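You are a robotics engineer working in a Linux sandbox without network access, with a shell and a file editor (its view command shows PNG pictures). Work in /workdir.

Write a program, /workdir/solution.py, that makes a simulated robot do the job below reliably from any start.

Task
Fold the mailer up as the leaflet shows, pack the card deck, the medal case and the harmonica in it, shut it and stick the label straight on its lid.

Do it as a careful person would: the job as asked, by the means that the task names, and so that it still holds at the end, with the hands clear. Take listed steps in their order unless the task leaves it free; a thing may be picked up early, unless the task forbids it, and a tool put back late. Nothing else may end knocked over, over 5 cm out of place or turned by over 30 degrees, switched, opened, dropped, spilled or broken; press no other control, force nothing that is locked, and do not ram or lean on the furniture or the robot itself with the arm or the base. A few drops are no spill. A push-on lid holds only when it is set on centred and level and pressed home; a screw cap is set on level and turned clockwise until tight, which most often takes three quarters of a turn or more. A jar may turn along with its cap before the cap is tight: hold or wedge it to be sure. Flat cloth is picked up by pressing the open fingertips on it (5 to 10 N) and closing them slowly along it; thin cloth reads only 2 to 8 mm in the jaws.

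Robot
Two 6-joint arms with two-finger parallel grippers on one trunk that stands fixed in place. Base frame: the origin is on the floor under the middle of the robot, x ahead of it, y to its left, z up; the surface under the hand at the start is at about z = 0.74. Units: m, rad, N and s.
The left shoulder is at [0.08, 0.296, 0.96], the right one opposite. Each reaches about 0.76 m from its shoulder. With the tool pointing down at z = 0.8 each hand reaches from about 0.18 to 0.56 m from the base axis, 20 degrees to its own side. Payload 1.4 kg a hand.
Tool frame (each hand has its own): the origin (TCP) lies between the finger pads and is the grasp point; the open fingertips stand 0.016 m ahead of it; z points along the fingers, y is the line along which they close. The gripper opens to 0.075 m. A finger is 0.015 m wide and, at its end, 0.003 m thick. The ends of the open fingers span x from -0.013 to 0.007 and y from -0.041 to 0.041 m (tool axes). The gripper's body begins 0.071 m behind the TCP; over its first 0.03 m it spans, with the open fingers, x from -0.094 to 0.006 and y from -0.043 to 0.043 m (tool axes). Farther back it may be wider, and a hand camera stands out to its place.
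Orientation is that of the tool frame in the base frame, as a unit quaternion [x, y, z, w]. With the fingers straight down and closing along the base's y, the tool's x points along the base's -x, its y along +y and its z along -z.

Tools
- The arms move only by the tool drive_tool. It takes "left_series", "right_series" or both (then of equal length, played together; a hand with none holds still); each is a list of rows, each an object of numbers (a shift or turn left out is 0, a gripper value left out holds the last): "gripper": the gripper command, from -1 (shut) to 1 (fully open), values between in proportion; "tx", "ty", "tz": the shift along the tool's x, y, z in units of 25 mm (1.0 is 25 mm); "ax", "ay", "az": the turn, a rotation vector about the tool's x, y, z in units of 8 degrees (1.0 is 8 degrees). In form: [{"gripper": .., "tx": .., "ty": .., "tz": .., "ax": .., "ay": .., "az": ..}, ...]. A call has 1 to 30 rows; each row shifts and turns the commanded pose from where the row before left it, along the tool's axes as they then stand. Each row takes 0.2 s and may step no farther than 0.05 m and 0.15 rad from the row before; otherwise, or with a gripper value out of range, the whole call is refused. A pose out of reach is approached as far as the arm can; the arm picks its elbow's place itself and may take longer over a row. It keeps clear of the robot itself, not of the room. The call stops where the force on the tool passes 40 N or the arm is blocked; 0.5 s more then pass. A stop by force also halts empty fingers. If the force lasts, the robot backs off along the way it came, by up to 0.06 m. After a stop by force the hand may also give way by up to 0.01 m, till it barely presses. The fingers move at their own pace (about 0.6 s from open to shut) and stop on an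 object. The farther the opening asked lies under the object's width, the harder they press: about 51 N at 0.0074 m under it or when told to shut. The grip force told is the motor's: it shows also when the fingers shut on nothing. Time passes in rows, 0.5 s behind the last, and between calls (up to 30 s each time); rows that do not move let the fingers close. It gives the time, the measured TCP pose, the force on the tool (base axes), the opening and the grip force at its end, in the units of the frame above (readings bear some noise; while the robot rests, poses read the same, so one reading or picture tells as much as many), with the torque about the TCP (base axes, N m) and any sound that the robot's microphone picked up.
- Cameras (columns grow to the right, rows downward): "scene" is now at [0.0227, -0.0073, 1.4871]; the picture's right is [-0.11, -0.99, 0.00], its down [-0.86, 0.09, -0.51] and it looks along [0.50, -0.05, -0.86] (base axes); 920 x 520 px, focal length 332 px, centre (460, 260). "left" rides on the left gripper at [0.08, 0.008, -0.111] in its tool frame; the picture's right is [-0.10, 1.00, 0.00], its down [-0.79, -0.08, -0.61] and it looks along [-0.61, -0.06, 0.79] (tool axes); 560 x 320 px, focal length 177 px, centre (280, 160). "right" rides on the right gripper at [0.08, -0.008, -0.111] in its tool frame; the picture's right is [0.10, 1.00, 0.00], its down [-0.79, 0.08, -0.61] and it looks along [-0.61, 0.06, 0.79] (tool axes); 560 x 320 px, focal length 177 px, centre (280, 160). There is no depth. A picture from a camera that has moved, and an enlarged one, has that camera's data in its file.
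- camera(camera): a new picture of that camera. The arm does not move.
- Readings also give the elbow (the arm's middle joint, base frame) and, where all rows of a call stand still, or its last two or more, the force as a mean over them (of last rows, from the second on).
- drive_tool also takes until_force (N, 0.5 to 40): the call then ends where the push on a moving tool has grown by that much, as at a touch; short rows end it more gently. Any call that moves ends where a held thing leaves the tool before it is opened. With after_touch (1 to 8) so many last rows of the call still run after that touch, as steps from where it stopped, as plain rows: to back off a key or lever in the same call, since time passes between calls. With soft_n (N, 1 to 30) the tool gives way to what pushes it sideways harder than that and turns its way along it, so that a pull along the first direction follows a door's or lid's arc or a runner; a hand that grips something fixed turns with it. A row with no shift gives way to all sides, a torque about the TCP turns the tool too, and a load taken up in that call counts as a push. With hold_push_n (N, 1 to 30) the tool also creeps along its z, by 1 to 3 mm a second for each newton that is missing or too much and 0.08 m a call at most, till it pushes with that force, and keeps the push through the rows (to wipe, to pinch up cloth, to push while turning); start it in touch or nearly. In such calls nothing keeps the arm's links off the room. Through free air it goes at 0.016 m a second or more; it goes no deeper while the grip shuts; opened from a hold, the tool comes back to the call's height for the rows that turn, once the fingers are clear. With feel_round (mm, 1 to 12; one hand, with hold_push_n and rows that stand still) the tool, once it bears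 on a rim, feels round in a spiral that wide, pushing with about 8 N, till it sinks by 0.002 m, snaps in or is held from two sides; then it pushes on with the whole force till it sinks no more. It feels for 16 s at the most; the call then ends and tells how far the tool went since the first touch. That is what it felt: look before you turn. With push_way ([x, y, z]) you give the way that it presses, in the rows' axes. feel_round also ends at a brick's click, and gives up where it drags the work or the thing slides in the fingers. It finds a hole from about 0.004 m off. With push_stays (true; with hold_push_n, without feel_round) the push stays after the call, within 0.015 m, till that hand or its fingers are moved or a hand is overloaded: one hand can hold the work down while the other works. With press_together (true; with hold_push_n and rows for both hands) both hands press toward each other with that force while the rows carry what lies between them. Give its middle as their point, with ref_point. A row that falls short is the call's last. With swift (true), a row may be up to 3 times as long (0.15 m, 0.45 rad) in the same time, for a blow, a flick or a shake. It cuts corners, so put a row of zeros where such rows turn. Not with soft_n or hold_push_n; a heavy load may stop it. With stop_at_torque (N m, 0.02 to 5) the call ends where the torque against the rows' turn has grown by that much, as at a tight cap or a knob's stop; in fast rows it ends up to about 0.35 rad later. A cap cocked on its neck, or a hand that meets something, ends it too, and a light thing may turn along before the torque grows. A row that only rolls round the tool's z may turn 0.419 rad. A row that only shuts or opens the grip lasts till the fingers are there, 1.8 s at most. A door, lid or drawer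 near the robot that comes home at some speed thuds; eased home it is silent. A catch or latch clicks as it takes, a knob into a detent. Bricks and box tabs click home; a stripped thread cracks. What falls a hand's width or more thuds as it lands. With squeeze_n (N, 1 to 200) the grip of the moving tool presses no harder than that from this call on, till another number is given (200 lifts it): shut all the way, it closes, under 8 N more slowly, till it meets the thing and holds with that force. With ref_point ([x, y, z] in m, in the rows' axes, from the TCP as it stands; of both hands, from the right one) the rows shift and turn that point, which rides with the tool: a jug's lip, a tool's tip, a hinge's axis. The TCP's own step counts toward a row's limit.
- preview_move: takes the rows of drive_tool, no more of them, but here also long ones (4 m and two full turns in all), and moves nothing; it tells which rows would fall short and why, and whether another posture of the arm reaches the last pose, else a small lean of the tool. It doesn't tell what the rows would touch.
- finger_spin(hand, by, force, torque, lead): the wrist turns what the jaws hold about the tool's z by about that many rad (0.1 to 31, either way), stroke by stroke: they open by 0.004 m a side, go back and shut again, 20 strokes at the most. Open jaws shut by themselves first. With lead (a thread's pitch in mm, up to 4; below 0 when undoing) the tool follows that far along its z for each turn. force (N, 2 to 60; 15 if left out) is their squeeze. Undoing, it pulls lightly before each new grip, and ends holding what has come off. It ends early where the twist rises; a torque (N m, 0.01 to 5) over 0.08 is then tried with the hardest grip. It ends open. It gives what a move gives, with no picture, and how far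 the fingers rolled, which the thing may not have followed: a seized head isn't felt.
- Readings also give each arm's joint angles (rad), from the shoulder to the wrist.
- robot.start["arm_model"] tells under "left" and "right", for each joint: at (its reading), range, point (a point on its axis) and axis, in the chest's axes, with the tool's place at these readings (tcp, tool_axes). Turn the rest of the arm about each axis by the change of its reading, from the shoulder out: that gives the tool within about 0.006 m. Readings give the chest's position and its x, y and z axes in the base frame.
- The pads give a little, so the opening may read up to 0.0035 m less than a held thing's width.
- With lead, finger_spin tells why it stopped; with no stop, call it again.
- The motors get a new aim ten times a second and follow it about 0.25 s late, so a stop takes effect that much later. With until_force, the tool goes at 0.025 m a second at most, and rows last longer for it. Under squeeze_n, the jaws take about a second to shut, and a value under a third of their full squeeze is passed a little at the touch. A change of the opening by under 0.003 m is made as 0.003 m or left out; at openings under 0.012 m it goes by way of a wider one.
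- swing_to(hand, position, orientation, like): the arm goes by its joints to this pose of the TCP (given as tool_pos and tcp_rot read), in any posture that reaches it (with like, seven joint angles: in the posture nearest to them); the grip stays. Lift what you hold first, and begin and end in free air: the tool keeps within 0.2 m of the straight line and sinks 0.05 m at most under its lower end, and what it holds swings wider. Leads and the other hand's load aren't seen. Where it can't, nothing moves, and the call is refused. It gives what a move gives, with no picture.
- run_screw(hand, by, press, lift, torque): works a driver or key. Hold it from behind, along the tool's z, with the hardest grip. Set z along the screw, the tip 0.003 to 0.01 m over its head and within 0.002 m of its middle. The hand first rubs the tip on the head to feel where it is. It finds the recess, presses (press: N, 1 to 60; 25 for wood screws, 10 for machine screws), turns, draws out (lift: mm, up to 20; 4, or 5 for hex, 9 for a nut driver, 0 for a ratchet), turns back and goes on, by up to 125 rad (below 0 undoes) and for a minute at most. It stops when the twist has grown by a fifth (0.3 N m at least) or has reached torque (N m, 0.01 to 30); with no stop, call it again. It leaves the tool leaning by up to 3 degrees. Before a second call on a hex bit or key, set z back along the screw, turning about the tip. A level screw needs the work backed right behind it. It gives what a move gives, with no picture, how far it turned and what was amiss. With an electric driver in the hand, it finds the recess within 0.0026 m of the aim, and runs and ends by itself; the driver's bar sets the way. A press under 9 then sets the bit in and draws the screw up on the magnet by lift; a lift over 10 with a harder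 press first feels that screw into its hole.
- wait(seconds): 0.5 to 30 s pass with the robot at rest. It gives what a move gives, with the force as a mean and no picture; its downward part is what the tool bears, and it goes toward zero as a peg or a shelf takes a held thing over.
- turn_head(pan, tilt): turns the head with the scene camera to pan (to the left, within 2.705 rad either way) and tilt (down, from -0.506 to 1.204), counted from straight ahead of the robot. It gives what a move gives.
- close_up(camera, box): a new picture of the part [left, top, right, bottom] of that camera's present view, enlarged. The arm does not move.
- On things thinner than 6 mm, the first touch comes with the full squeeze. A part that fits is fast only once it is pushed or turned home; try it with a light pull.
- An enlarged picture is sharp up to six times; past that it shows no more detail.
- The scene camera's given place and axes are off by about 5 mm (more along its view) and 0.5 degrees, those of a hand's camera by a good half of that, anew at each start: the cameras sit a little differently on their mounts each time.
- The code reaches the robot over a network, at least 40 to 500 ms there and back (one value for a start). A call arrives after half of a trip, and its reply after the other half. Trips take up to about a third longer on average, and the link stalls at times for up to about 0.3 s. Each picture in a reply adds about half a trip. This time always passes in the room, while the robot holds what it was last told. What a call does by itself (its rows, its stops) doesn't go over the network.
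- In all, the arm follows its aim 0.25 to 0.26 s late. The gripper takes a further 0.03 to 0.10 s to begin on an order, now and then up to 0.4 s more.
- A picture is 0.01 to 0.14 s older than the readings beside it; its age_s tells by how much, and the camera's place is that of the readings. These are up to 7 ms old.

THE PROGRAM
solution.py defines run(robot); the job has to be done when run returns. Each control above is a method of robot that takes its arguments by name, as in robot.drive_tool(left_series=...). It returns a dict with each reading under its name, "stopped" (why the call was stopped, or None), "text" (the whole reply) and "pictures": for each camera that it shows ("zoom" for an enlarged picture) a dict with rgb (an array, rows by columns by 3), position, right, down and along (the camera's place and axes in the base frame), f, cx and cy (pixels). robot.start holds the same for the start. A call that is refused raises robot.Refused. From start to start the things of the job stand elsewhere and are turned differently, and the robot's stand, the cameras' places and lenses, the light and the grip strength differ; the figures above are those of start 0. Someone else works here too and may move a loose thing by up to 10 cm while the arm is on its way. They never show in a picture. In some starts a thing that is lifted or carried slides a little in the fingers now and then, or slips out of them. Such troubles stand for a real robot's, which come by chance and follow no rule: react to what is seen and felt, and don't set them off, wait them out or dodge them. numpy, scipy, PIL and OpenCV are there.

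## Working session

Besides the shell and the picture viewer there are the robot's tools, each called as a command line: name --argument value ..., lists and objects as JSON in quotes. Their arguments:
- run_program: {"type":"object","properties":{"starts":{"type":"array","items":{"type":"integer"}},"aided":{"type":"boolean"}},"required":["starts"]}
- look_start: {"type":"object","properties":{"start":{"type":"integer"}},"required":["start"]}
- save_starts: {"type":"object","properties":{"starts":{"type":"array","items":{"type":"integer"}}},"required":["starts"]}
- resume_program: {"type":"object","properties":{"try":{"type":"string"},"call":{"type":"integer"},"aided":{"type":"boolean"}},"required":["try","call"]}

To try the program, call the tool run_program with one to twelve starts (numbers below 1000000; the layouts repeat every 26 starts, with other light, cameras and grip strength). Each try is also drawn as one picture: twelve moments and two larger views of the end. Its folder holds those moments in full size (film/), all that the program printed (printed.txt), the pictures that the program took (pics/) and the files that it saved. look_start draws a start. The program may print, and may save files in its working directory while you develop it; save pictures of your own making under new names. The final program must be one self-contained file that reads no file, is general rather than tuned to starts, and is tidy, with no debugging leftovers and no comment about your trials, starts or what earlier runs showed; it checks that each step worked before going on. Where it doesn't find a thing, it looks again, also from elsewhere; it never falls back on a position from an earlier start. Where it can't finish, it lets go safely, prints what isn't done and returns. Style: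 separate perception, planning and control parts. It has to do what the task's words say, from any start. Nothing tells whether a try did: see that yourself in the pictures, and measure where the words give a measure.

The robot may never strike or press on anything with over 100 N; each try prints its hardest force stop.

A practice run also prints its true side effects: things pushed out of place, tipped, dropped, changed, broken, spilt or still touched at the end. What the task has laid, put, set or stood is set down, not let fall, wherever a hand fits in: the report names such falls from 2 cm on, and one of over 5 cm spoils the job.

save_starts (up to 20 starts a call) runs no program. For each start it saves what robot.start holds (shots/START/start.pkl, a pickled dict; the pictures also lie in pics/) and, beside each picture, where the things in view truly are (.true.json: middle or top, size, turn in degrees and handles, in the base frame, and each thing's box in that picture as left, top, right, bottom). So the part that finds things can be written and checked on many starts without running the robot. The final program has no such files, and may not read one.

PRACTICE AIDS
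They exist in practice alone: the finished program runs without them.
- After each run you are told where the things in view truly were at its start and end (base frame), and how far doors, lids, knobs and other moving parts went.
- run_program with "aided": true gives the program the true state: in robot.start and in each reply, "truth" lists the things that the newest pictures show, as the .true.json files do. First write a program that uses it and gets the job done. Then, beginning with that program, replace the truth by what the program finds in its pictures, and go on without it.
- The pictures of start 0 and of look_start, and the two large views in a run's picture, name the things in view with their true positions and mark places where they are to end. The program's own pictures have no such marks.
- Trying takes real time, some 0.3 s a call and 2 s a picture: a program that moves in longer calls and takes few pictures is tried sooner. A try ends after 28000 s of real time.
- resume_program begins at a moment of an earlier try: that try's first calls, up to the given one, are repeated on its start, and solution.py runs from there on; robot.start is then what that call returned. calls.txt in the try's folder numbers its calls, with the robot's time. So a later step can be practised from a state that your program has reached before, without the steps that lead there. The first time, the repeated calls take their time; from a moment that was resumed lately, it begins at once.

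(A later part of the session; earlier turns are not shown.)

```bash
cd /workdir; cat src/e1_room.py src/f_control.py
```

```text
# ======================================================================
# Planning: room for the arms
# ======================================================================

ARM_GAP = 0.02
FINGER_COUNT = 2 * len(FINGER_SPHERES)
BULKY = np.r_[0:FINGER_COUNT:3, FINGER_COUNT:FINGER_COUNT + len(BODY_SPHERES)]


def leaning(toward, degrees):
    """Straight down, leant by so many degrees toward a level direction."""
    angle = np.radians(degrees)[..., None]
    return unit(toward) * np.sin(angle) - EZ * np.cos(angle)


def aimed(along, edge):
    """Tool axes: the fingers point along `along`, their straight edge (and the camera) faces `edge`."""
    z = unit(along)
    x = unit(edge - dot(edge, z)[..., None] * z)
    return np.stack([x, np.cross(z, x), z], -1)


def fingertip(axes, toward, opening):
    """The tool point at the end of the inner face of the finger that lies toward `toward`."""
    return TIP + EY * np.sign(axes[:, 1] @ toward) * opening / 2


class Waypoint:
    """A tool point brought to a place, with a jaw opening and a force that the tool is to exert there."""

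    def __init__(self, axes, target, point=TIP, opening=None, force=(0, 0, 0)):
        self.axes, self.target, self.point = axes, np.array(target, float), np.array(point, float)
        self.opening, self.force = opening, np.array(force, float)

    @property
    def pose(self):
        return frame(self.axes, self.target - self.axes @ self.point)

    def but(self, shift=(0, 0, 0), **changes):
        values = {**vars(self), **changes}
        values["target"] = values["target"] + np.asarray(shift, float)
        return Waypoint(**values)

    def slack(self, shift=(0, 0, 0), **changes):
        """The same without a force."""
        return self.but(shift, force=(0, 0, 0), **changes)

    def drawn_back(self, distance, **changes):
        return self.slack(-distance * self.axes[:, 2], **changes)

    def toward(self, other, share):
        turn = rotation_vector(self.axes.T @ other.axes)
        begin = place(self.pose, other.point)
        opening = other.opening
        if opening is not None and self.opening is not None and self.opening > 0:
            opening = self.opening + (opening - self.opening) * share
        return Waypoint(self.axes @ rotation(turn * share), begin + (other.target - begin) * share, other.point,
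                        opening, self.force + (other.force - self.force) * share)


def from_body(centres):
    """Distances of an arm's spheres from the robot's body, less the berth that it wants; the camera's is wider."""
    distances = np.minimum(PLATFORM.distance(centres), TRUNK.distance(centres)) - ARM_GAP
    distances[..., FINGER_COUNT] -= 0.03
    return distances


class Room:
    """What the arms have to keep clear of."""

    def __init__(self, hands):
        self.hands = hands
        self.mailer = None
        self.table = None
        self.blocks = {}

    def gaps(self, side, q, opening, mailer=None, skip=(), other=None):
        """Clearances of the fingers and of the rest of the arm, by obstacle, for stacks of joint angles."""
        centres, radii = self.hands[side].arm.spheres(q, opening)
        distances = {name: block.distance(centres) for name, block in self.blocks.items() if name not in skip}
        distances["table"] = centres[..., 2] - TABLE_Z
        if "body" not in skip:
            distances["body"] = from_body(centres)
        mailer = mailer or self.mailer
        if mailer and "mailer" not in skip:
            distances["mailer"] = mailer.distance(centres, skip)
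        if "arm" not in skip:
            partner = self.hands[OTHER[side]]
            theirs, their_radii = partner.arm.spheres(*(other or (partner.q, partner.opening)))
            squares = dot(centres, centres)[..., None] + dot(theirs, theirs) - 2 * centres @ theirs.T
            distances["arm"] = (np.sqrt(np.maximum(squares, 0)) - their_radii).min(-1) - ARM_GAP
        return {name: ((d - radii)[..., :FINGER_COUNT].min(-1), (d - radii)[..., FINGER_COUNT:].min(-1))
                for name, d in distances.items()}

    def clearance(self, side, q, opening, **options):
        return np.min([np.minimum(*pair) for pair in self.gaps(side, q, opening, **options).values()], axis=0)

    def poke_margin(self, side, q, mailer, opening=0):
        """Clearance from things, where the very ends of the fingers may touch."""
        centres, radii = self.hands[side].arm.spheres(q, opening)
        allowance = np.zeros(len(radii))
        allowance[:FINGER_COUNT] = np.tile(np.interp(FINGER_SPHERES[:, 3], [-0.05, -0.01, 0.008], [0, 0.008, 0.03]), 2)
        distances = [centres[..., 2] - TABLE_Z, mailer.distance(centres)]
        distances += [block.distance(centres) for block in self.blocks.values()]
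        return (np.min(distances, axis=0) - radii + allowance).min(-1)

    def robot_margin(self, side, q, others=None, opening=0):
        """Clearance from the robot's own body and from postures of the other arm (its present one by default)."""
        partner = self.hands[OTHER[side]]
        centres, radii = self.hands[side].arm.spheres(q, opening)
        centres, radii, nearest = centres[..., BULKY, :], radii[BULKY], from_body(centres)[..., BULKY]
        for posture in partner.postures() if others is None else others:
            theirs, their_radii = (values[BULKY] for values in partner.arm.spheres(*posture))
            squares = dot(centres, centres)[..., None] + dot(theirs, theirs) - 2 * centres @ theirs.T
            nearest = np.minimum(nearest, (np.sqrt(np.maximum(squares, 0)) - their_radii).min(-1) - ARM_GAP)
        return np.minimum((nearest - radii).min(-1), self.hands[side].from_barred(q))

    def route(self, side, begin, end, opening, margin=0.02, skip=()):
        """Joint angles from begin to end between which straight lines keep clear, or None."""
        arm = self.hands[side].arm
        at_ends = self.clearance(side, np.array([begin, end]), opening, skip=skip)
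        tips = place(arm.tool(np.array([begin, end])), TIP)

        def is_free(a, b):
            q = np.linspace(a, b, int(np.abs(b - a).max() / 0.04) + 2)
            away = np.linalg.norm(place(arm.tool(q), TIP)[:, None] - tips, axis=-1)
            needed = np.minimum(margin, (at_ends - 0.002 + 0.2 * away).min(-1))
            return bool(np.all(self.clearance(side, q, opening, skip=skip) >= needed))

        def escapes(q):
            T = arm.tool(q)
            for shift in (0.06 * EZ, -0.06 * T[:3, 2], 0.12 * EZ, -0.12 * T[:3, 2], 0.06 * EZ - 0.06 * T[:3, 2]):
                angles, slack = arm.solve(frame(T[:3, :3], T[:3, 3] + shift))
                if slack > 0:
                    yield angles

        if is_free(begin, end):
            return [begin, end]
        trees = [[[q]] + [[q, via] for via in escapes(q) if is_free(q, via)] for q in (begin, end)]
        for first in trees[0]:
            for last in trees[1]:
                if is_free(first[-1], last[-1]):
                    return first + last[::-1]
        random = np.random.default_rng(0)
        for attempt in range(300):
            grown, facing = trees[attempt % 2], trees[1 - attempt % 2]
            via = grown[random.integers(len(grown))][-1] if attempt % 3 else (begin + end) / 2
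            via = via + random.normal(0, 0.25, 6) * [1, 1, 1, 1, 1, 2] + [0, -0.1, 0, 0, 0, 0]
            if arm.solve(arm.tool(via))[1] < 0.05 or np.any(via < arm.limits[:, 0]) or np.any(via > arm.limits[:, 1]):
                continue
            branch, partner = (min(tree, key=lambda b: np.abs(b[-1] - via).sum()) for tree in (grown, facing))
            if is_free(branch[-1], via):
                grown.append(branch + [via])
                if is_free(via, partner[-1]):
                    joined = grown[-1] + partner[::-1]
                    return joined[::-1] if attempt % 2 else joined
        return None


TIP_CORNERS = TIP + np.array([(x, y, 0) for x in (-0.005, 0.005) for y in (-0.003, 0.003)])
POKE_AXES = np.array([aimed(leaning(turned(EZ, way) @ EX, lean), turned(EZ, way + roll) @ EX)
                      for lean in (8, 20, 32, 44, 56, 68) for way in range(0, 360, 45 if lean < 10 else 20)
                      for roll in range(0, 360, 30)])


class Touch:
    """A spot that the shut fingertips press on, the way they press, the force and the mailer's shape meanwhile."""

    def __init__(self, spot, way, force, mailer):
        self.spot, self.way, self.force, self.mailer = spot, unit(way), np.array(force, float), mailer

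    def tool_points(self, axes):
        """The part of the tips that meets the spot first."""
        weights = np.exp((self.way @ axes) @ TIP_CORNERS.T / 0.0007)
        return weights @ TIP_CORNERS / weights.sum(-1, keepdims=True)

    def waypoint(self, axes):
        return Waypoint(axes, self.spot, self.tool_points(axes), 0, self.force)


def rate_pokes(room, side, touch, axes, others):
    """Joint angles and margins (m) for the tool axes that may serve for a touch."""
    arm = room.hands[side].arm
    axes = axes[axes[:, :, 2] @ touch.way > -0.15]
    q, slack = arm.reach(frame(axes, touch.spot - (axes @ touch.tool_points(axes)[..., None])[..., 0]))
    keep = slack > 0.08
    axes, q, slack = axes[keep], q[keep], slack[keep]
    give = touch.force @ arm.jacobian(q, TIP)[:, :3] / JOINT_STIFFNESS
    aims = q + give
    margin = np.minimum(np.minimum(slack, arm.solve(arm.tool(aims))[1]) * 0.08, (0.3 - np.abs(give).max(1)) * 0.2)
    for stage in range(3):
        keep = np.argsort(-margin)[:np.clip(np.sum(margin > 0.002), 40, None)]
        axes, q, aims, margin = axes[keep], q[keep], aims[keep], margin[keep]
        if stage == 0:
            margin = np.minimum(margin, room.poke_margin(side, q, touch.mailer))
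        elif stage == 1:
            for angles in (q, aims):
                margin = np.minimum(margin, room.robot_margin(side, angles, others))
    return axes, q, margin


def plan_pokes(room, side, touches, keys=6, others=None):
    """Waypoints for a row of touches, with the tool turned so that it keeps clear; and the least margin."""
    chosen = np.unique(np.linspace(0, len(touches) - 1, keys).round().astype(int))
    layers, costs, links = [], None, []
    for k in chosen:
        axes, q, margin = rate_pokes(room, side, touches[k], POKE_AXES, others)
        if len(q) == 0:
            return None, -np.inf
        own = np.exp(-margin / 0.007) + 0.01 * np.abs(q[:, 5]) + 0.03 * axes[:, 2, 2]
        if layers:
            total = costs[:, None] + 0.3 * np.sum((layers[-1][1][:, None] - q) ** 2, axis=-1)
            links.append(total.argmin(0))
            own = own + total.min(0)
        costs = own
        layers.append((axes, q, margin))
    picks = [costs.argmin()]
    for link in links[::-1]:
        picks.insert(0, link[picks[0]])
    key_q = np.array([layer[1][i] for layer, i in zip(layers, picks)])
    q = np.stack([np.interp(np.arange(len(touches)), chosen, column) for column in key_q.T], -1)
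    axes = room.hands[side].arm.true_tool(q)[:, :3, :3]
    return [t.waypoint(a) for t, a in zip(touches, axes)], min(layer[2][i] for layer, i in zip(layers, picks))


HOLD_AXES = np.array([aimed(leaning(turned(EZ, way) @ EX, lean), turned(EZ, way + roll) @ EX)
                      for lean in (10, 20, 30, 40) for way in range(0, 360, 20) for roll in range(0, 360, 30)])


def some(things, count):
    return [things[k] for k in np.linspace(0, len(things) - 1, count).round().astype(int)]


def postures_on(hand, path, count=5):
    """Commanded joint angles and openings here and there along a path."""
    path = some(path, count)
    return [(q, w.opening or 0) for q, w in zip(sum(hand.motor_aims(path)), path)]


def plan_hold(room, side, spots, shapes, others, force, opening):
    """How to press the card down at one of some spots, clear of its shapes and of the other arm's postures.

    Open jaws press with both tips, which keeps the card from swivelling. Gives the waypoint and its margin."""
    arm, choices = room.hands[side].arm, HOLD_AXES[np.abs(HOLD_AXES[:, 2, 1]) * opening < 1e-6]
    axes, spots = np.tile(choices, (len(spots), 1, 1)), np.repeat(spots, len(choices), 0)
    q, slack = arm.reach(frame(axes, spots - axes @ TIP))
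    give = -arm.jacobian(q, TIP)[:, 2] / JOINT_STIFFNESS
    forces = np.minimum(force, 0.2 / np.abs(give).max(1))
    aims = q + give * forces[:, None]
    margin = np.minimum(np.minimum(slack, arm.solve(arm.tool(aims))[1]) * 0.08, 0.025)

    def from_things(k):
        gaps = room.gaps(side, q[k], opening, skip=["mailer", "arm"])
        return np.min([body if name == "table" else np.minimum(tips + 0.008, body) for name, (tips, body) in gaps.items()], 0)

    def from_card(k):
        gaps = [room.gaps(side, q[k], opening, shape, shape.lying() + ["arm"])["mailer"] for shape in shapes]
        return np.min([np.minimum(tips + 0.008, body) for tips, body in gaps], 0)

    def from_robot(k):
        return np.minimum(*(room.robot_margin(side, angles[k], others, opening) for angles in (q, aims)))

    live = np.flatnonzero(slack > 0.15)
    if len(live) == 0:
        return None, -np.inf
    for clearance in (from_things, from_robot, from_card):
        margin[live] = np.minimum(margin[live], clearance(live))
        live = live[np.argsort(-margin[live] - 0.0005 * forces[live])[:max(60, len(live) // 2)]]
    best = live[np.argmax((margin + 0.0005 * forces - 0.004 * axes[:, 2, 2] - 0.001 * np.abs(q[:, 5]))[live])]
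    return Waypoint(axes[best], spots[best], opening=opening, force=-forces[best] * EZ), margin[best]


# ======================================================================
# Control
# ======================================================================

class Setback(Exception):
    """A step did not go as planned."""


class Hand:
    """One arm's model, what it was last told and what it last read."""

    def __init__(self, start, side):
        self.side = side
        self.arm = Arm(start, side)
        self.barred = []
        self.read(start)
        self.adopt_reading()

    def read(self, reply):
        axes = Rotation.from_quat(reply[self.side + "_tcp_rot"]).as_matrix()
        self.read_pose = frame(axes, reply[self.side + "_tool_pos"])
        self.q = self.arm.solve(self.read_pose)[0]
        self.opening = reply[self.side + "_width"]

    def adopt_reading(self):
        self.command = self.read_pose
        self.aim = self.q
        self.lead = np.zeros(6)
        self.goal = Waypoint(self.pose[:3, :3], place(self.pose, TIP), opening=self.opening)

    @property
    def pose(self):
        return self.arm.true_tool(self.q)

    def postures(self):
        """Joint angles and opening, as they are and as they are commanded."""
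        return [(self.q, self.opening), (self.arm.solve(self.command)[0], self.opening)]

    def from_barred(self, q):
        """A margin (m) from the postures in which the robot has found the arm too near its body."""
        return np.min([0.05 * np.linalg.norm(q - barred, axis=-1) - 0.02 for barred in self.barred] + [1 + 0 * q[..., 0]], axis=0)

    def here(self):
        """The goal without its force, at the place that the tool has got to."""
        return self.goal.slack(-self.miss())

    def miss(self):
        """From where the goal's tool point is to where it should be."""
        return self.goal.target - place(self.pose, self.goal.point)

    def force(self):
        """The force that the tool exerts, from how far the soft joints trail their command."""
        torques = JOINT_STIFFNESS * (self.arm.solve(self.command)[0] - self.q)
        J = self.arm.jacobian(self.q, self.goal.point)[:3]
        weights = 1 / (JOINT_STIFFNESS * JOINT_LAG)
        return np.linalg.lstsq(J.T * weights[:, None], torques * weights, rcond=None)[0]

    def command_for(self, q, push):
        """The tool pose to command for the next joint aim: ahead of it by the joints' friction."""
        self.lead = np.clip(self.lead + 2 * (q - self.aim), -JOINT_LAG, JOINT_LAG)
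        self.aim = q
        return self.arm.tool(q + push + self.lead)

    def motor_aims(self, waypoints):
        """Joint angles at the waypoints, and what is added to them to exert the waypoints' forces."""
        q, _ = self.arm.reach(np.array([w.pose for w in waypoints]))
        J = [self.arm.jacobian(angles, w.point)[:3] for angles, w in zip(q, waypoints)]
        return q, np.array([j.T @ w.force for j, w in zip(J, waypoints)]) / JOINT_STIFFNESS


class Controller:
    """Turns waypoints into rows for the robot."""

    def __init__(self, robot):
        self.robot = robot
        self.hands = {side: Hand(robot.start, side) for side in SIDES}
        self.settings = {}
        self.clicks = 0

    def take(self, reply):
        self.clicks += sum(line.count("click") for line in reply["text"].splitlines() if line.startswith("heard"))
        for hand in self.hands.values():
            hand.read(reply)
        return reply

    def wait(self, seconds):
        self.take(self.robot.wait(seconds=seconds))

    def follow(self, pace=0.008, **paths):
        """Lead each named hand through its waypoints; `pace` is the longest step (m) in 0.2 s."""
        count = max(len(path) for path in paths.values())
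        fine = {side: [] for side in paths}
        for i in range(count):
            legs = {}
            for side, path in paths.items():
                begin = fine[side][-1] if fine[side] else self.hands[side].goal
                legs[side] = (begin, path[min(i, len(path) - 1)])
            steps = max(self.steps_for(side, *leg, pace) for side, leg in legs.items())
            for side, (begin, end) in legs.items():
                fine[side] += [begin.toward(end, (k + 1) / steps) for k in range(steps)]
        self.play({side: (*self.hands[side].motor_aims(path), path) for side, path in fine.items()})

    def steps_for(self, side, begin, end, pace):
        hand = self.hands[side]
        q, push = hand.motor_aims([begin, end])
        first, last = hand.arm.tool(q + push)
        length = np.linalg.norm(last[:3, 3] - first[:3, 3])
        turn = np.linalg.norm(rotation_vector(first[:3, :3].T @ last[:3, :3]))
        return max(1, int(np.ceil(max(length / pace, turn / min(0.12, 10 * pace)))))

    def play(self, plans):
        """Send joint aims (angles, additions for force, waypoints) to the robot."""
        rows = {side: [] for side in plans}
        for aims in zip(*(zip(*plan) for plan in plans.values())):
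            hands = [self.hands[side] for side in plans]
            commands = [hand.command_for(q, push) for hand, (q, push, _) in zip(hands, aims)]
            steps = [inverse(hand.command) @ command for hand, command in zip(hands, commands)]
            parts = 1 + int(max(max(np.linalg.norm(step[:3, 3]) / 0.048, np.linalg.norm(rotation_vector(step[:3, :3])) / 0.145)
                                for step in steps))
            if len(rows[hands[0].side]) + parts > 30:
                self.send(rows)
                rows = {side: [] for side in plans}
            for hand, command, step, (_, _, goal) in zip(hands, commands, steps, aims):
                rows[hand.side] += self.rows_for(step, parts, goal.opening)
                hand.command = command
                hand.goal = goal.but(opening=hand.goal.opening if goal.opening is None else goal.opening)
        self.send(rows)

    def send(self, rows):
        reply = self.take(self.robot.drive_tool(**{side + "_series": rows[side] for side in rows}, **self.settings))
        self.settings = {}
        trouble = reply["stopped"] and "a move was stopped: " + reply["stopped"]
        for side in rows:
            if not trouble and side + " hand out of reach" in reply["text"] and not self.confirm(side):
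                trouble = f"the {side} hand does not get there"
                if "the robot's body" in reply["text"]:
                    self.hands[side].barred.append(self.hands[side].aim)
        if trouble:
            for side in rows:
                self.hands[side].adopt_reading()
            raise Setback(trouble)

    @staticmethod
    def rows_for(step, parts, opening):
        turn = rotation_vector(step[:3, :3]) / parts
        rows = []
        for k in range(parts):
            shift = rotation(-k * turn) @ step[:3, 3] / parts
            values = np.r_[shift / 0.025, np.degrees(turn) / 8]
            rows.append(dict(zip(("tx", "ty", "tz", "ax", "ay", "az"), map(float, values))))
            if opening is not None:
                rows[-1]["gripper"] = float(np.clip(2 * opening / WIDE_OPEN - 1, -1, 1))
        return rows

    def move(self, side, *path, pace=0.008):
        self.follow(pace, **{side: list(path)})

    def glide(self, side, joints, end):
        """Go through free air along straight lines between joint angles, ending at the waypoint `end`."""
        q = [joints[0]]
        for a, b in zip(joints[:-1], joints[1:]):
            steps = int(np.ceil(np.abs((b - a) / [0.08, 0.08, 0.1, 0.14, 0.14, 0.14]).max() + 1e-9))
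            q += list(np.linspace(a, b, steps + 1)[1:])
        q = np.array(q[1:])
        self.play({side: (q, 0 * q, [end] * len(q))})

    def confirm(self, side):
        """Restate the command in absolute terms, as the robot alters rows that come too near itself."""
        command = self.hands[side].command
        try:
            self.take(self.robot.swing_to(hand=side, position=command[:3, 3].tolist(),
                                          orientation=Rotation.from_matrix(command[:3, :3]).as_quat().tolist()))
        except self.robot.Refused:
            return False
        return True

    def grip(self, side, force):
        """Shut the jaws on a thing, pressing no harder than `force` (N)."""
        self.settings = {"squeeze_n": force}
        self.move(side, *[self.hands[side].goal.but(opening=0)] * 6)
```

```bash
cd /workdir; cat src/e2_strokes.py src/e5_layout.py
```

```text
# ======================================================================
# Planning: strokes that fold the walls
# ======================================================================
# Card keeps a fold only after it has been bent far past it, so each crease is first lifted, then folded over.
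# A stroke is a list of waypoints; its tables of rows begin with the angle of the fold.

YIELD_MOMENT = 0.22
EDGES = {"back wall": ("left lid wing", (-0.104, 0.234)), "front wall": ("front wall", (0.04, -0.1315)),
         **{side + " outer wall": (side + " inner wall", (sign * 0.2487, 0)) for side, sign in SIGN.items()}}
WALL_HANDS = {"back wall": "left", "front wall": "right"}
ROLL = (" outer wall", " wall top", " inner wall")
PALM = np.array([0.006, 0.0, -0.071])
CORNER = 0.005 * EX


def hand_axes(inward, lean, camera, tilt):
    """The jaws close along `inward` and the fingers lean that way; the hand tilts toward the side `camera`."""
    return aimed(leaning(inward, lean), camera) @ turned(EY, -tilt)


def past_edge(T, edge, outward, slope, depth):
    """The place on a panel's outer side that a fingertip reaches when it goes `depth` past the edge."""
    return place(T, [*edge, -CARD / 2]) + depth * (slope if slope @ T[:3, 2] < 0 else -T[:3, :3] @ outward)


def edge_height(mailer, crease):
    """How far above the table the edge is by which a crease is lifted."""
    panel, edge = EDGES[crease]
    return place(mailer.frames()[panel], [*edge, -CARD / 2])[2] - TABLE_Z


def onward(first, rows):
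    """A table of rows that starts from the present fold."""
    return [first] + [row for row in rows if row[0] > first[0] + 5]


def flick(mailer, crease, push):
    """A fingertip bears squarely on the cut edge of a flat flap and takes it up by friction till the crease gives."""
    (panel, edge), hinge = EDGES[crease], PANELS[crease]
    rim, edge = PANELS[panel], np.array([*edge, -CARD / 2])
    out = rim.normals[np.argmax(dot(rim.normals, edge - rim.corners))]
    camera, moment = (-EX, YIELD_MOMENT) if crease == "back wall" else (-EY, 0.65 * YIELD_MOMENT)
    path = []
    for angle in np.linspace(0, 40, 11):
        T = Mailer(mailer.x, mailer.y, mailer.yaw).folded({crease: angle}).frames()[panel]
        along, inward = T[:3, :3] @ unit(camera - out * (out @ camera)), -T[:3, :3] @ out
        fingers = leaning(inward * [1, 1, 0], 7 + 0.3 * angle)
        axes = aimed(fingers - along * (along @ fingers), along)
        lift = moment * min(1.1, angle / 18) / ((edge - hinge.hinge) @ hinge.outward)
        path.append(Waypoint(axes, place(T, edge), fingertip(axes, -inward, 0.05), 0.05, push * inward + lift * T[:3, 2]))
    return path


def wing_lift(shapes, wall):
    """A finger under the left wing leads the mailer through some shapes, in which the crease of a wall bends."""
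    (panel, edge), path = EDGES["back wall"], []
    inward, camera = unit(np.cross(shapes[0].way(1, 0, 0), EZ)), shapes[0].way(-1, 0, 0)
    for shape in shapes:
        frames = shape.frames()
        normal = frames["back wall"][:3, 2]
        slope = np.degrees(np.arctan2(normal @ inward, normal[2]))
        lean, push, skew = (np.interp(slope, [10, 25, 45, 62, 90], column) for column in (
            [26, 34, 32, 28, 28], [1.5, 1, 0.5, 0, 0], [24, 24, 24, 19, 7]))
        axes = turned(normal, skew) @ hand_axes(inward, lean, camera, 33)
        depth = np.clip(edge_height(shape, "back wall") - 0.002, 0.005, 0.02)
        tip = past_edge(frames[panel], edge, EY, leaning(inward, lean), depth)
        spoke = tip - place(frames[wall], PANELS[wall].hinge + edge[0] * EX)
        moment = YIELD_MOMENT * min(1.2, (shape.angles[wall] - shapes[0].angles[wall]) / 14)
        force = moment * np.cross(spoke, camera) / (spoke @ spoke) - push * (unit(spoke) + 0.36 * camera)
        path.append(Waypoint(axes, tip, fingertip(axes, -inward, 0.04) + CORNER, 0.04, force))
    return path


def raising(mailer):
    return [mailer.folded({"back wall": angle}) for angle in np.arange(max(mailer.angles["back wall"], 0), 86, 4)]


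def rocking(mailer):
    """The shapes of the blank as it is rocked up by its wing; the back crease gives meanwhile."""
    front, back = max(mailer.angles["front wall"], 0), max(mailer.angles["back wall"], 0)
    return [mailer.folded({"back wall": back + (10 + back) * min(1, (angle - front) / 14)}).on_front_wall(angle)
            for angle in np.arange(front, 60, 3)]


def wall_overfold(mailer, wall):
    """The shut fingers shove a raised wall far over; rows: angle, lean, tilt, skew, x, depth, share of the moment."""
    (panel, (x, y)), crease = EDGES[wall], PANELS[wall]
    inward, camera = mailer.way(*-crease.outward), mailer.way(SIGN[WALL_HANDS[wall]], 0, 0)
    if wall == "back wall":
        rows = onward((mailer.angles[wall], 32, 33, 20, -0.112, 0.022, 0), [
            (55, 32, 33, 18, -0.11, 0.022, 0.7), (76, 32, 31, 8, -0.106, 0.022, 0.8), (98, 32, 25, 0, -0.09, 0.05, 1),
            (126, 30, 15, 0, -0.06, 0.116, 1.1), (140, 22, 5, 0, -0.05, 0.116, 1.4), (142, 22, 5, 0, -0.05, 0.116, 2.3)])
    else:
        rows = onward((mailer.angles[wall] * 0.7, 35, 0, 0, x, 0.018, 0), [
            (80, 32, 0, 0, x, 0.016, 0.8), (140, 30, 0, 0, x, 0.014, 1.4), (142, 30, 0, 0, x, 0.014, 2.5)])
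    path = []
    for angle, lean, tilt, skew, x, depth, share in ramp(rows, 5):
        frames = mailer.folded({wall: angle}).frames()
        axes = turned(frames[wall][:3, 2], skew) @ hand_axes(inward, lean, camera, tilt)
        tip = past_edge(frames[panel], (x, y), crease.outward, leaning(inward, lean - 17), depth)
        tip[2] = max(tip[2], TABLE_Z + 0.003)
        lever = (place(inverse(frames[wall]), tip) - crease.hinge) @ crease.outward
        path.append(Waypoint(axes, tip, fingertip(axes, inward, 0.006) + CORNER * min(tilt / 10, 1), 0,
                             frames[wall][:3, 2] * YIELD_MOMENT * share / lever))
    return path


def wall_pinch(mailer, side, force=0):
    """A hand's hold on the top of the front wall, by which it moves the box or holds it down."""
    T = mailer.frames()["front wall"]
    axes = aimed(T[:3, 1], mailer.way(SIGN[side], 0, 0)) @ turned(EY, -42)
    return Waypoint(axes, place(T, [SIGN[side] * 0.055, -0.1195, 0]), (0, 0, 0), 0, -force * EZ)


def ear_touches(mailer, ear, top):
    """Touches that swing an ear round; they are low, so that the wall gives way little."""
    crease, start = PANELS[ear], mailer.angles[ear]
    spot = np.array([0.139 * crease.outward[0], 0.074 if crease.parent == "back wall" else -0.074, -CARD / 2])
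    touches = []
    for angle in np.r_[start - 18, np.linspace(start, top, 19)]:
        giving = np.interp(angle, [0, 90, 140], [0, 3, 4]) * (crease.parent == "back wall")
        shape = mailer.folded({ear: angle, "back wall": mailer.angles["back wall"] + giving})
        T = shape.frames()[ear]
        force = 1.7 * np.clip((angle - start + 5) / 25, 0, 1) * (T[:3, 2] + EZ * np.interp(angle, [50, 90, 130], [0.3, 0, -0.2]))
        touches.append(Touch(place(T, spot), T[:3, 2], force, shape if touches else mailer))
    return touches


def ear_pinch(mailer, side, wall, angle, opening):
    """A hold on the top of a back ear, by which the back wall is drawn upright."""
    ear = side + " back ear"
    T = mailer.folded({"back wall": wall, ear: angle}).frames()[ear]
    axes = aimed(-T[:3, 1], T[:3, 0] * SIGN[side]) @ turned(EY, -36)
    return Waypoint(axes, place(T, [SIGN[side] * 0.132, 0.113, 0]), (0, 0, 0), opening)


def rolled(mailer, side, outer, top, total):
    return mailer.folded(dict(zip((side + part for part in ROLL), (outer, top, total - outer - top))))


def roll_angle(mailer, side):
    """How far the side's three creases are folded in all."""
    return sum(mailer.angles[side + part] for part in ROLL)


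def side_roll(mailer, side):
    """One finger lifts the side by its edge and leads it over the ears.

    Rows: angles in all, of the outer wall and of its top; lean, depth, push along and across the card, opening."""
    inward, camera, (panel, edge) = mailer.way(-SIGN[side], 0, 0), mailer.way(0, -1, 0), EDGES[side + " outer wall"]
    depth = np.clip(edge_height(mailer, side + " outer wall") - 0.003, 0, 0.016)
    now = (roll_angle(mailer, side), mailer.angles[side + " outer wall"], mailer.angles[side + " wall top"])
    rows = onward((*now, 24, depth, 3, 0, 0.048), [
        (25, 13, 6, 24, depth, 3, 1, 0.048), (45, 30, 8, 24, depth + 0.005, 2.5, 1, 0.048),
        (62, 48, 8, 28, 0.042, 0, 1.3, 0.048), (104, 90, 8, 28, 0.042, 0, 1.5, 0.048),
        (120, 90, 20, 28, 0.042, 0, 4, 0.048), (188, 90, 86, 20, 0.042, 0, 5, 0.048), (205, 90, 88, 10, 0.042, -1, 5, 0.04)])
    path = []
    for total, outer, top, lean, depth, push, lift, opening in ramp(rows, 4):
        T = rolled(mailer, side, outer, top, total).frames()[panel]
        axes, opening = hand_axes(inward, lean, camera, 26), round(opening / 0.004) * 0.004
        point = fingertip(axes, -inward, opening + 0.006 * np.clip((total + lean - 150) / 60, 0, 1)) + CORNER
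        tip = past_edge(T, edge, EX * SIGN[side], leaning(inward, lean), depth)
        path.append(Waypoint(axes, tip, point, opening, T[:3, 2] * lift - T[:3, 0] * SIGN[side] * push))
    return path


def side_clasp(mailer, side):
    """The jaws straddle the rolled side, set its outer wall upright and close its inner wall down on the ears."""
    sign, inward, camera = SIGN[side], mailer.way(-SIGN[side], 0, 0), mailer.way(0, -1, 0)
    outer = mailer.angles[side + " outer wall"]
    bend = roll_angle(mailer, side) - outer
    most_lean = np.interp(bend, [70, 100], [42, 62])
    rows = [(outer + bend, outer, 0.005, 0.007), (outer + bend + 8, min(outer + 8, 90), 0, 0.007),
            (max(90, outer + 9) + bend, 90, -0.002, 0.006), (max(210, 104 + bend), 90, -0.002, 0)]
    path = []
    for total, outer, gap, lift in ramp(rows, 8):
        frames = rolled(mailer, side, outer, min(0.8 * (total - outer), 50 + (total - outer) / 4), total).frames()
        outside = place(frames[side + " outer wall"], [sign * 0.148, 0.008, -CARD / 2 - gap])
        inside, up = place(frames[side + " inner wall"], [sign * 0.212, 0.008, -CARD / 2]), -frames[side + " inner wall"][:3, 2]
        span = inside + up * lift - outside
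        lean, opening = np.degrees(np.arctan2(span[2], span @ inward)), min(np.linalg.norm(span), WIDE_OPEN)
        axes = hand_axes(inward, min(lean, most_lean), camera, 26)
        tip = inside + up * (lift * np.clip((most_lean - lean) / 8 + 1, 0, 1) + max(gap, 0))
        path.append(Waypoint(axes, tip, fingertip(axes, inward, opening), opening))
    for bend, z, tilt in ((130, 0.046, 28), (140, 0.038, 32), (150, 0.03, 36), (158, 0.024, 40)):
        axes, slant = hand_axes(inward, 0, camera, tilt), np.radians(180 - bend)
        opening = 0.0084 + (0.074 - z) * np.tan(slant) + 0.0015 / np.cos(slant)
        path.append(Waypoint(axes, mailer.point(sign * 0.098, 0.008, z), fingertip(axes, -inward, opening), opening))
    return path


def side_closing(mailer, side):
    """Round the foot of the clasped side with open jaws; shut there; the palm on the wall's top."""
    sign, inward, camera = SIGN[side], mailer.way(-SIGN[side], 0, 0), mailer.way(0, -1, 0)
    low = hand_axes(inward, 0, camera, 38)
    return (Waypoint(low, mailer.point(sign * 0.084, 0.024, 0.016), opening=0.036),
            Waypoint(low, mailer.point(sign * 0.095, 0.024, 0.016), opening=0),
            Waypoint(hand_axes(inward, 0, camera, 40), mailer.point(sign * 0.095, -0.034, 0.076), PALM, 0))


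def top_press(mailer, side):
    """The slanted edge of the shut fingers on the top of a side wall."""
    inward = mailer.way(-SIGN[side], 0, 0)
    return Waypoint(aimed(leaning(inward, 38), inward), mailer.point(SIGN[side] * 0.091, 0, 0.078), (-0.016, 0, 0.004), 0)


# ======================================================================
# Planning: where things go
# ======================================================================

def outward(arm, points):
    return unit((points - arm.base) * [1, 1, 0])


def poking(arm, points, lean=20):
    """Tool axes in the arm's own plane, leant away from the shoulder."""
    return aimed(leaning(outward(arm, points), lean), -outward(arm, points))


def plan_sightings(room, side, mount, count):
    """Joint angles from which pictures of the flat blank tell most about the arm's errors."""
    arm, random, tries = room.hands[side].arm, np.random.default_rng(0), 2500
    tips = random.uniform([0.24, -0.3, TABLE_Z + 0.14], [0.58, 0.3, TABLE_Z + 0.22], (tries, 3)) + 0.3 * arm.base * EY
    ways = turned(EZ, random.uniform(0, 360, (2, tries))) @ EX
    poses = frame(aimed(leaning(ways[0], random.uniform(0, 60, tries)), ways[1]), tips)
    q, slack = arm.reach(poses)
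    low_q, low_slack = arm.reach(frame(poses[:, :3, :3], tips - 0.13 * EZ))
    q, low_q = q[slack > 0.2], low_q[low_slack > 0.1][:200]
    gaps = room.gaps(side, q, WIDE_OPEN)
    q = q[(np.minimum(*gaps["table"]) > 0.115) & (np.min([np.minimum(*pair) for pair in gaps.values()], 0) > 0.04)]
    cameras, information = arm.true_tool(q) @ mount, []
    for camera in cameras:
        points, _, rates = outline_from(camera[:3, 3], room.mailer)
        x, y, z = place(inverse(camera), points).T
        seen = rates[(np.abs(x) < 1.4 * z) & (y > -0.8 * z) & (y < 0.3 * z) & (points[:, 0] > 0.2)]
        information.append(seen.T @ seen / 0.006 ** 2 * (len(seen) > 60) + np.eye(6))
    white, nudges = whitening(arm, q, mount, np.array(information)), 1e-3 * np.diag(ERROR_SPREAD)
    rates = white @ np.stack([camera_nudges(arm, q, mount, arm.errors + d, cameras) for d in nudges], -1) / 1e-3
    gains = np.swapaxes(rates, 1, 2) @ rates
    tip_rates = np.stack([place(arm.true_tool(low_q, arm.errors + d) - arm.true_tool(low_q), TIP) for d in nudges], -1)
    tip_rates = tip_rates.reshape(-1, len(nudges))
    known, chosen = np.eye(len(nudges)), []
    for _ in range(count):
        best = np.argmin(np.sum(np.linalg.inv(known + gains) * (tip_rates.T @ tip_rates), axis=(1, 2)))
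        known = known + gains[best]
        chosen.append(q[best])
        q, gains = np.delete(q, best, 0), np.delete(gains, best, 0)
    tour = [room.hands[side].aim]
    while chosen:
        tour.append(chosen.pop(np.argmin([np.abs(angles - tour[-1]).max() for angles in chosen])))
    return tour[1:]


def tool_margin(room, side, poses, opening, skip=()):
    """How freely the arm takes these tool poses (m): its reach, and its gaps to all but the table and the other arm."""
    q, slack = room.hands[side].arm.reach(poses.reshape(-1, 4, 4))
    margin = np.minimum(np.minimum(slack * 0.08, 0.02), room.hands[side].from_barred(q))
    live = margin > -0.005
    if live.any():
        gaps = room.gaps(side, q[live], opening, skip=[*skip, "arm"])
        del gaps["table"]
        margin[live] = np.minimum(margin[live], np.min([np.minimum(*pair) for pair in gaps.values()], axis=0))
    return margin.reshape(poses.shape[:-2])


def fixed_gap(room, points):
    return np.min([block.distance(points) for name, block in room.blocks.items() if name not in ITEMS], axis=0)


def choose_station(room, wanted, footprint, work, turns):
    """The pose nearest to a wanted one where the mailer's footprint and the hands' paths for some work find room."""
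    shifts = np.stack(np.meshgrid(np.arange(-0.06, 0.04, 0.015), np.arange(-0.03, 0.2, 0.015), turns), -1).reshape(-1, 3)
    numbers = wanted.numbers()[:3] + shifts
    poses = level(*numbers.T, wanted.pose[2, 3])
    tips = place(inverse(wanted.pose), [w.target for _, path in work for w in path])
    support = place(poses, np.r_[tips[tips[:, 2] < 0.005], PANELS["base"].corners])
    lack = np.maximum(0.02 - fixed_gap(room, place(poses, footprint)).min(1), 0)
    lack += np.maximum(room.table.outside(support).max(1) + 0.015, 0)
    for side, path in work:
        tools = poses[:, None] @ inverse(wanted.pose) @ np.array([w.pose for w in some(path, min(len(path), 5))])
        margin = tool_margin(room, side, tools, path[0].opening, ["mailer", *ITEMS])
        lack += np.maximum(0.012 - margin.min(1), 0)
    cost = 20 * lack + np.linalg.norm(shifts * [1.5, 1, 0.003], axis=1)
    return wanted.moved(*numbers[np.argmin(cost)])


def walls_work(mailer):
    lifted = mailer.folded({"back wall": 35})
    return [("left", flick(mailer, "back wall", 6)), ("left", wing_lift(raising(mailer), "back wall")),
            ("left", wing_lift(rocking(mailer), "front wall")), ("left", wall_overfold(lifted, "back wall")),
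            ("right", wall_overfold(lifted.folded({"front wall": 20}), "front wall"))]


def side_work(mailer, side):
    return [(side, flick(mailer, side + " outer wall", 4)), (side, side_roll(mailer, side)),
            (side, side_clasp(rolled(mailer, side, 50, 48, 110), side)), (side, side_closing(mailer, side)),
            (OTHER[side], [wall_pinch(mailer, OTHER[side])])]


def plan_stations(room):
    """Where the mailer is to lie for its long walls, each side and its lid; and the ground that this work covers."""
    upright = {"back wall": 88, "front wall": 88}
    sides = spots_on([side + part for side in SIDES for part in ROLL] + ["base"], 0.01)
    swept = np.concatenate([spots_on(PANELS, 0.01)] + [sides @ turned(EZ, turn).T for turn in (-13, -26, -39)])
    stations, covered = {}, []
    for name, wanted, footprint, work in (
            ("walls", Mailer(0.413, 0.002, -51), swept, walls_work),
            ("right", Mailer(0.425, 0, -90).folded(upright), sides, lambda mailer: side_work(mailer, "right")),
            ("left", Mailer(0.425, 0, -90).folded(upright), sides[sides[:, 0] < 0.1], lambda mailer: side_work(mailer, "left")),
            ("lid", Mailer(0.425, 0, -90).folded(upright), PANELS["base"].corners, lid_work)):
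        turns = np.arange(-2, 3) * (5 if name == "lid" else 10)
        stations[name] = station = choose_station(room, wanted, footprint, work(wanted), turns)
        tips = np.array([place(w.pose, TIP) for _, path in work(station) for w in path])
        covered += [place(station.pose, footprint), *(tips[tips[:, 2] < TABLE_Z + 0.03] + 0.03 * way for way in (EX, -EX, EY, -EY))]
    return stations, np.concatenate(covered)


def plan_label(room, label):
    """A grip on the label, its bends for taking and for laying it, and where the shut box is to stand for that."""
    def best_bend(stroke, bends):
        paths = [sum(stroke(bend), []) for bend in bends]
        poses = np.array([[w.pose for w in path] for path in paths])
        margins = np.minimum(tool_margin(room, "right", poses, 0.01, ["mailer", "feeder", *ITEMS]).min(1), 0.012)
        merits = margins - 0.0002 * np.abs(np.array(bends) - bends[0])
        return merits.max(), bends[np.argmax(merits)]

    plans = []
    for grip in ((-30, -1), (-15, -1), (30, 1), (15, 1), (0, 1)):
        taking = best_bend(lambda bend: label_taking(label, grip, bend), (36, 28, 44, 52))
        for box in (room.mailer, *(room.mailer.moved(*pose) for pose in ((0.43, 0, -90), (0.44, 0, -68), (0.44, 0.04, -65)))):
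            laying = best_bend(lambda bend: label_laying(box, grip, bend), (28, 36, 44))
            crowding = max(0.07 - fixed_gap(room, place(box.pose, spots_on(["base"], 0.02))).min(), 0)
            plans.append((taking[0] + laying[0] - 0.004 * (box is not room.mailer) - 0.3 * crowding, grip, taking[1], laying[1], box))
    return max(plans, key=lambda plan: plan[0])[1:]


def stages_to(mailer, goal):
    """Poses of the mailer, close together, on the straight way to a goal."""
    change = np.r_[goal.x - mailer.x, goal.y - mailer.y, wrap(goal.yaw - mailer.yaw)]
    count = int(np.max(np.abs(change) / [0.015, 0.015, 4])) + 2
    return [mailer.moved(*(mailer.numbers()[:3] + change * share)) for share in np.linspace(0, 1, count)]


def is_near(mailer, goal, distance=0.015, turn=5):
    return np.linalg.norm(mailer.pose[:2, 3] - goal.pose[:2, 3]) < distance and abs(wrap(mailer.yaw - goal.yaw)) < turn


def plan_slide(room, mailer, goal):
    """Poses, close together, by way of which the flat blank slides to a goal clear of things."""
    random, tries, middle = np.random.default_rng(0), 400, np.array([0, 0.052, 0])
    turn = wrap(goal.yaw - mailer.yaw)
    begin, end = (np.tile(np.r_[m.point(*middle)[:2], mailer.yaw], (tries, 1)) for m in (mailer, goal))
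    end[:, 2] += turn - 360 * np.sign(turn) * (np.arange(tries) % 4 == 3)
    via = begin + (end - begin) * random.random((tries, 1))
    via[1:, :2] += random.normal(0, 0.07, (tries - 1, 2))
    scale = np.array([1, 1, 0.004])
    legs = [np.linalg.norm((b - a) * scale, axis=1) for a, b in ((begin, via), (via, end))]

    def poses_along(k, counts):
        rows = np.concatenate([np.linspace(begin[k], via[k], counts[0], endpoint=False), np.linspace(via[k], end[k], counts[1])])
        return level(*np.moveaxis(rows, -1, 0), mailer.pose[2, 3]) @ frame(origin=-middle)

    outlines = place(poses_along(slice(None), (10, 11)), OUTLINE[::3])
    cost = legs[0] + legs[1] + 5 * np.maximum(0.36 - via[:, 0], 0)
    for name, block in room.blocks.items():
        lack = np.maximum(0.03 - block.distance(outlines).min(-1), 0).mean(0)
        cost += lack * (15 if name in ITEMS else 300)
    best = np.argmin(cost)
    poses = poses_along(best, (int(legs[0][best] / 0.02) + 1, int(legs[1][best] / 0.02) + 2))
    return [mailer.moved(*T[:2, 3], yaw_of(T)) for T in poses]


def plan_drag(room, stages):
    """Tracks for two fingertips, far apart on the flat card, that drag it through as many stages as they can."""
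    lying = stages[0].lying()
    spots = spots_on(lying, 0.045, 0.014)
    tracks = place(np.array([stage.pose for stage in stages]), spots).swapaxes(0, 1)
    lasts, postures = {}, {}
    for side, hand in room.hands.items():
        axes = poking(hand.arm, tracks)
        poses = frame(axes, tracks - axes @ TIP)
        postures[side] = hand.arm.reach(poses.reshape(-1, 4, 4))[0].reshape(len(spots), -1, 6)
        free = (tool_margin(room, side, poses, 0, ["mailer"]) > 0.015) & (room.table.outside(tracks) < -0.015)
        lasts[side] = np.cumprod(free, axis=1).sum(1) - 1
    last = np.minimum(lasts["left"][:, None], lasts["right"])
    span = np.linalg.norm(spots[:, None] - spots, axis=-1)
    merit = np.where(last > 0, last / (len(stages) - 1) * np.clip((span - 0.1) / 0.2, 0, 1) ** 2 + 0.1 * span, 0)
    for i, j in zip(*np.unravel_index(np.argsort(-merit, axis=None)[:np.sum(merit > 0)], merit.shape)):
        if all(room.robot_margin("left", postures["left"][i, k], [(postures["right"][j, k], 0)]) > 0.035
               for k in some(range(last[i, j] + 1), 4)):
            return {"left": tracks[i, :last[i, j] + 1], "right": tracks[j, :last[i, j] + 1]}
    return None


class Ground:
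    """A map of how far each spot of the table is from some points."""

    STEP, CORNER = 0.005, np.array([-0.2, -1.0])

    def __init__(self, points):
        free = np.ones((300, 400), np.uint8)
        free[self.cells(points)] = 0
        self.map = cv2.distanceTransform(free, cv2.DIST_L2, 5) * self.STEP

    def cells(self, points):
        return tuple(np.moveaxis(np.clip((points[..., :2] - self.CORNER) / self.STEP, 0, [299, 399]).astype(int), -1, 0))

    def gap(self, poses, size):
        """How far an item of this size at these poses is from the points."""
        body = np.array([(x, y, 0) for x in np.linspace(-0.5, 0.5, 5) for y in (-0.5, 0, 0.5)]) * size
        return self.map[self.cells(place(poses, body))].min(-1)


def ground_under(mailer):
    return Ground(np.concatenate([place(T, spots_on([name], 0.005)) for name, T in mailer.frames().items()]))


STEEP = 36


def grasps_of(item, tilts=(-30, -15, 0, 12, 24, STEEP, 48)):
    """Tool poses, in an item's frame, that take it across its width; a steep tilt is what fits into the box."""
    poses = []
    for flip in (0, 180):
        for tilt in tilts:
            axes = aimed(-EZ, turned(EZ, flip) @ EX) @ turned(EY, -tilt)
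            lowest = (axes @ (TIP_CORNERS - PAD).T)[2].min()
            poses.append(frame(axes, EZ * (0.003 - item.size[2] / 2 - lowest) - axes @ PAD))
    return np.array(poses)


def plan_transfer(room, name, places, costs, lift, skip=()):
    """The hand, grasp and place that suit best for moving an item to one of some places; and the margin (m)."""
    item, skip, plans = room.blocks[name], [name, *skip], []
    grasps = grasps_of(item)

    def margins(side, poses, opening, rise):
        return np.min([tool_margin(room, side, frame(origin=up * EZ) @ poses, opening, skip) for up in (0, rise / 2, rise)], 0)

    for side in SIDES:
        pick = margins(side, item.pose @ grasps, WIDE_OPEN, 0.035)
        usable = np.argsort(-pick)[:max(np.sum(pick > 0), 1)]
        put = margins(side, places[:, None] @ grasps[usable], item.size[1] + 0.012, lift)
        margin = np.minimum(pick[usable], put)
        merit = margin + 0.1 * (pick[usable] + put) - costs[:, None] + 0.005 * -SIGN[side] * item.centre[1]
        k, g = np.unravel_index(np.argmax(merit), merit.shape)
        plans.append((merit[k, g], side, grasps[usable[g]], places[k], margin[k, g]))
    return max(plans, key=lambda plan: plan[0])[1:]


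def packing_places(mailer, item, below):
    """Poses for an item on a stack in the middle of the box, where wings and tuck pass it; and what speaks against each."""
    yaw, roll = (v.ravel() for v in np.meshgrid(np.arange(0, 360, 15), np.array([0, -1, 1]) * np.degrees(0.007 / item.size[1])))
    height = CARD / 2 + below + item.size[2] / 2 + item.size[1] / 2 * np.abs(np.sin(np.radians(roll)))
    poses = mailer.pose @ frame(turned(EZ, yaw) @ turned(EX, roll), height[:, None] * EZ + 0.003 * EY)
    reach = item.size[0] / 2 * np.abs(np.sin(np.radians(yaw))) + item.size[1] / 2 * np.abs(np.cos(np.radians(yaw)))
    return poses, 0.0002 * np.abs(roll) + np.maximum(reach - 0.035, 0) * np.interp(below, [0.017, 0.034], [0.1, 0.6])


def parking_places(room, name, ground, poses=None):
    """The best poses on free ground for an item, from which it can be packed, and what speaks against each."""
    item = room.blocks[name]
    if poses is None:
        x, y, turn = (v.ravel() for v in np.meshgrid(np.arange(0.24, 0.67, 0.02), np.arange(-0.62, 0.63, 0.02), (-40, 0, 40, 180)))
        poses = level(x, y, np.degrees(np.arctan2(y - 0.3 * np.sign(y), x - 0.08)) + turn, item.centre[2])
    jaws = place(poses, np.array([(u, v, 0) for u in (-0.05, 0, 0.05) for v in (-0.045, 0.045)]))
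    others = np.min([block.distance(jaws).min(1) for other, block in room.blocks.items() if other != name], axis=0)
    lack = np.maximum(0.035 - ground.gap(poses, item.size), 0) + np.maximum(0.025 - others, 0)
    lack += np.maximum(room.table.outside(jaws).max(1) + 0.025, 0)
    costs = lack + 0.02 * np.linalg.norm(poses[:, :2, 3] - item.centre[:2], axis=1) + 0.05 * np.maximum(poses[:, 0, 3] - 0.55, 0)
    best = np.argsort(costs)[:400]
    poses, steep = poses[best], grasps_of(item, [STEEP])
    margins = [tool_margin(room, side, poses[:, None] @ steep, WIDE_OPEN, [name, *room.mailer.lying()]) for side in SIDES]
    costs = costs[best] + np.maximum(0.015 - np.max(margins, axis=(0, 2)), 0)
    best = np.argsort(costs)[:120]
    return poses[best], costs[best]


def plan_drawing(room, name):
    """A shift that brings an item where it can be grasped."""
    item = room.blocks[name]
    shifts = np.array([length * turned(EZ, way) @ EX for length in np.arange(0.04, 0.17, 0.02) for way in range(0, 360, 15)])
    poses, costs = parking_places(room, name, ground_under(room.mailer), frame(origin=shifts) @ item.pose)
    grasps = poses[:, None] @ grasps_of(item)
    margins = np.max([tool_margin(room, side, grasps, WIDE_OPEN, [name, *room.mailer.lying()]) for side in SIDES], axis=0)
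    return poses[np.argmin(0.3 * costs - np.sort(margins)[:, -3:].mean(1)), :3, 3] - item.centre
```

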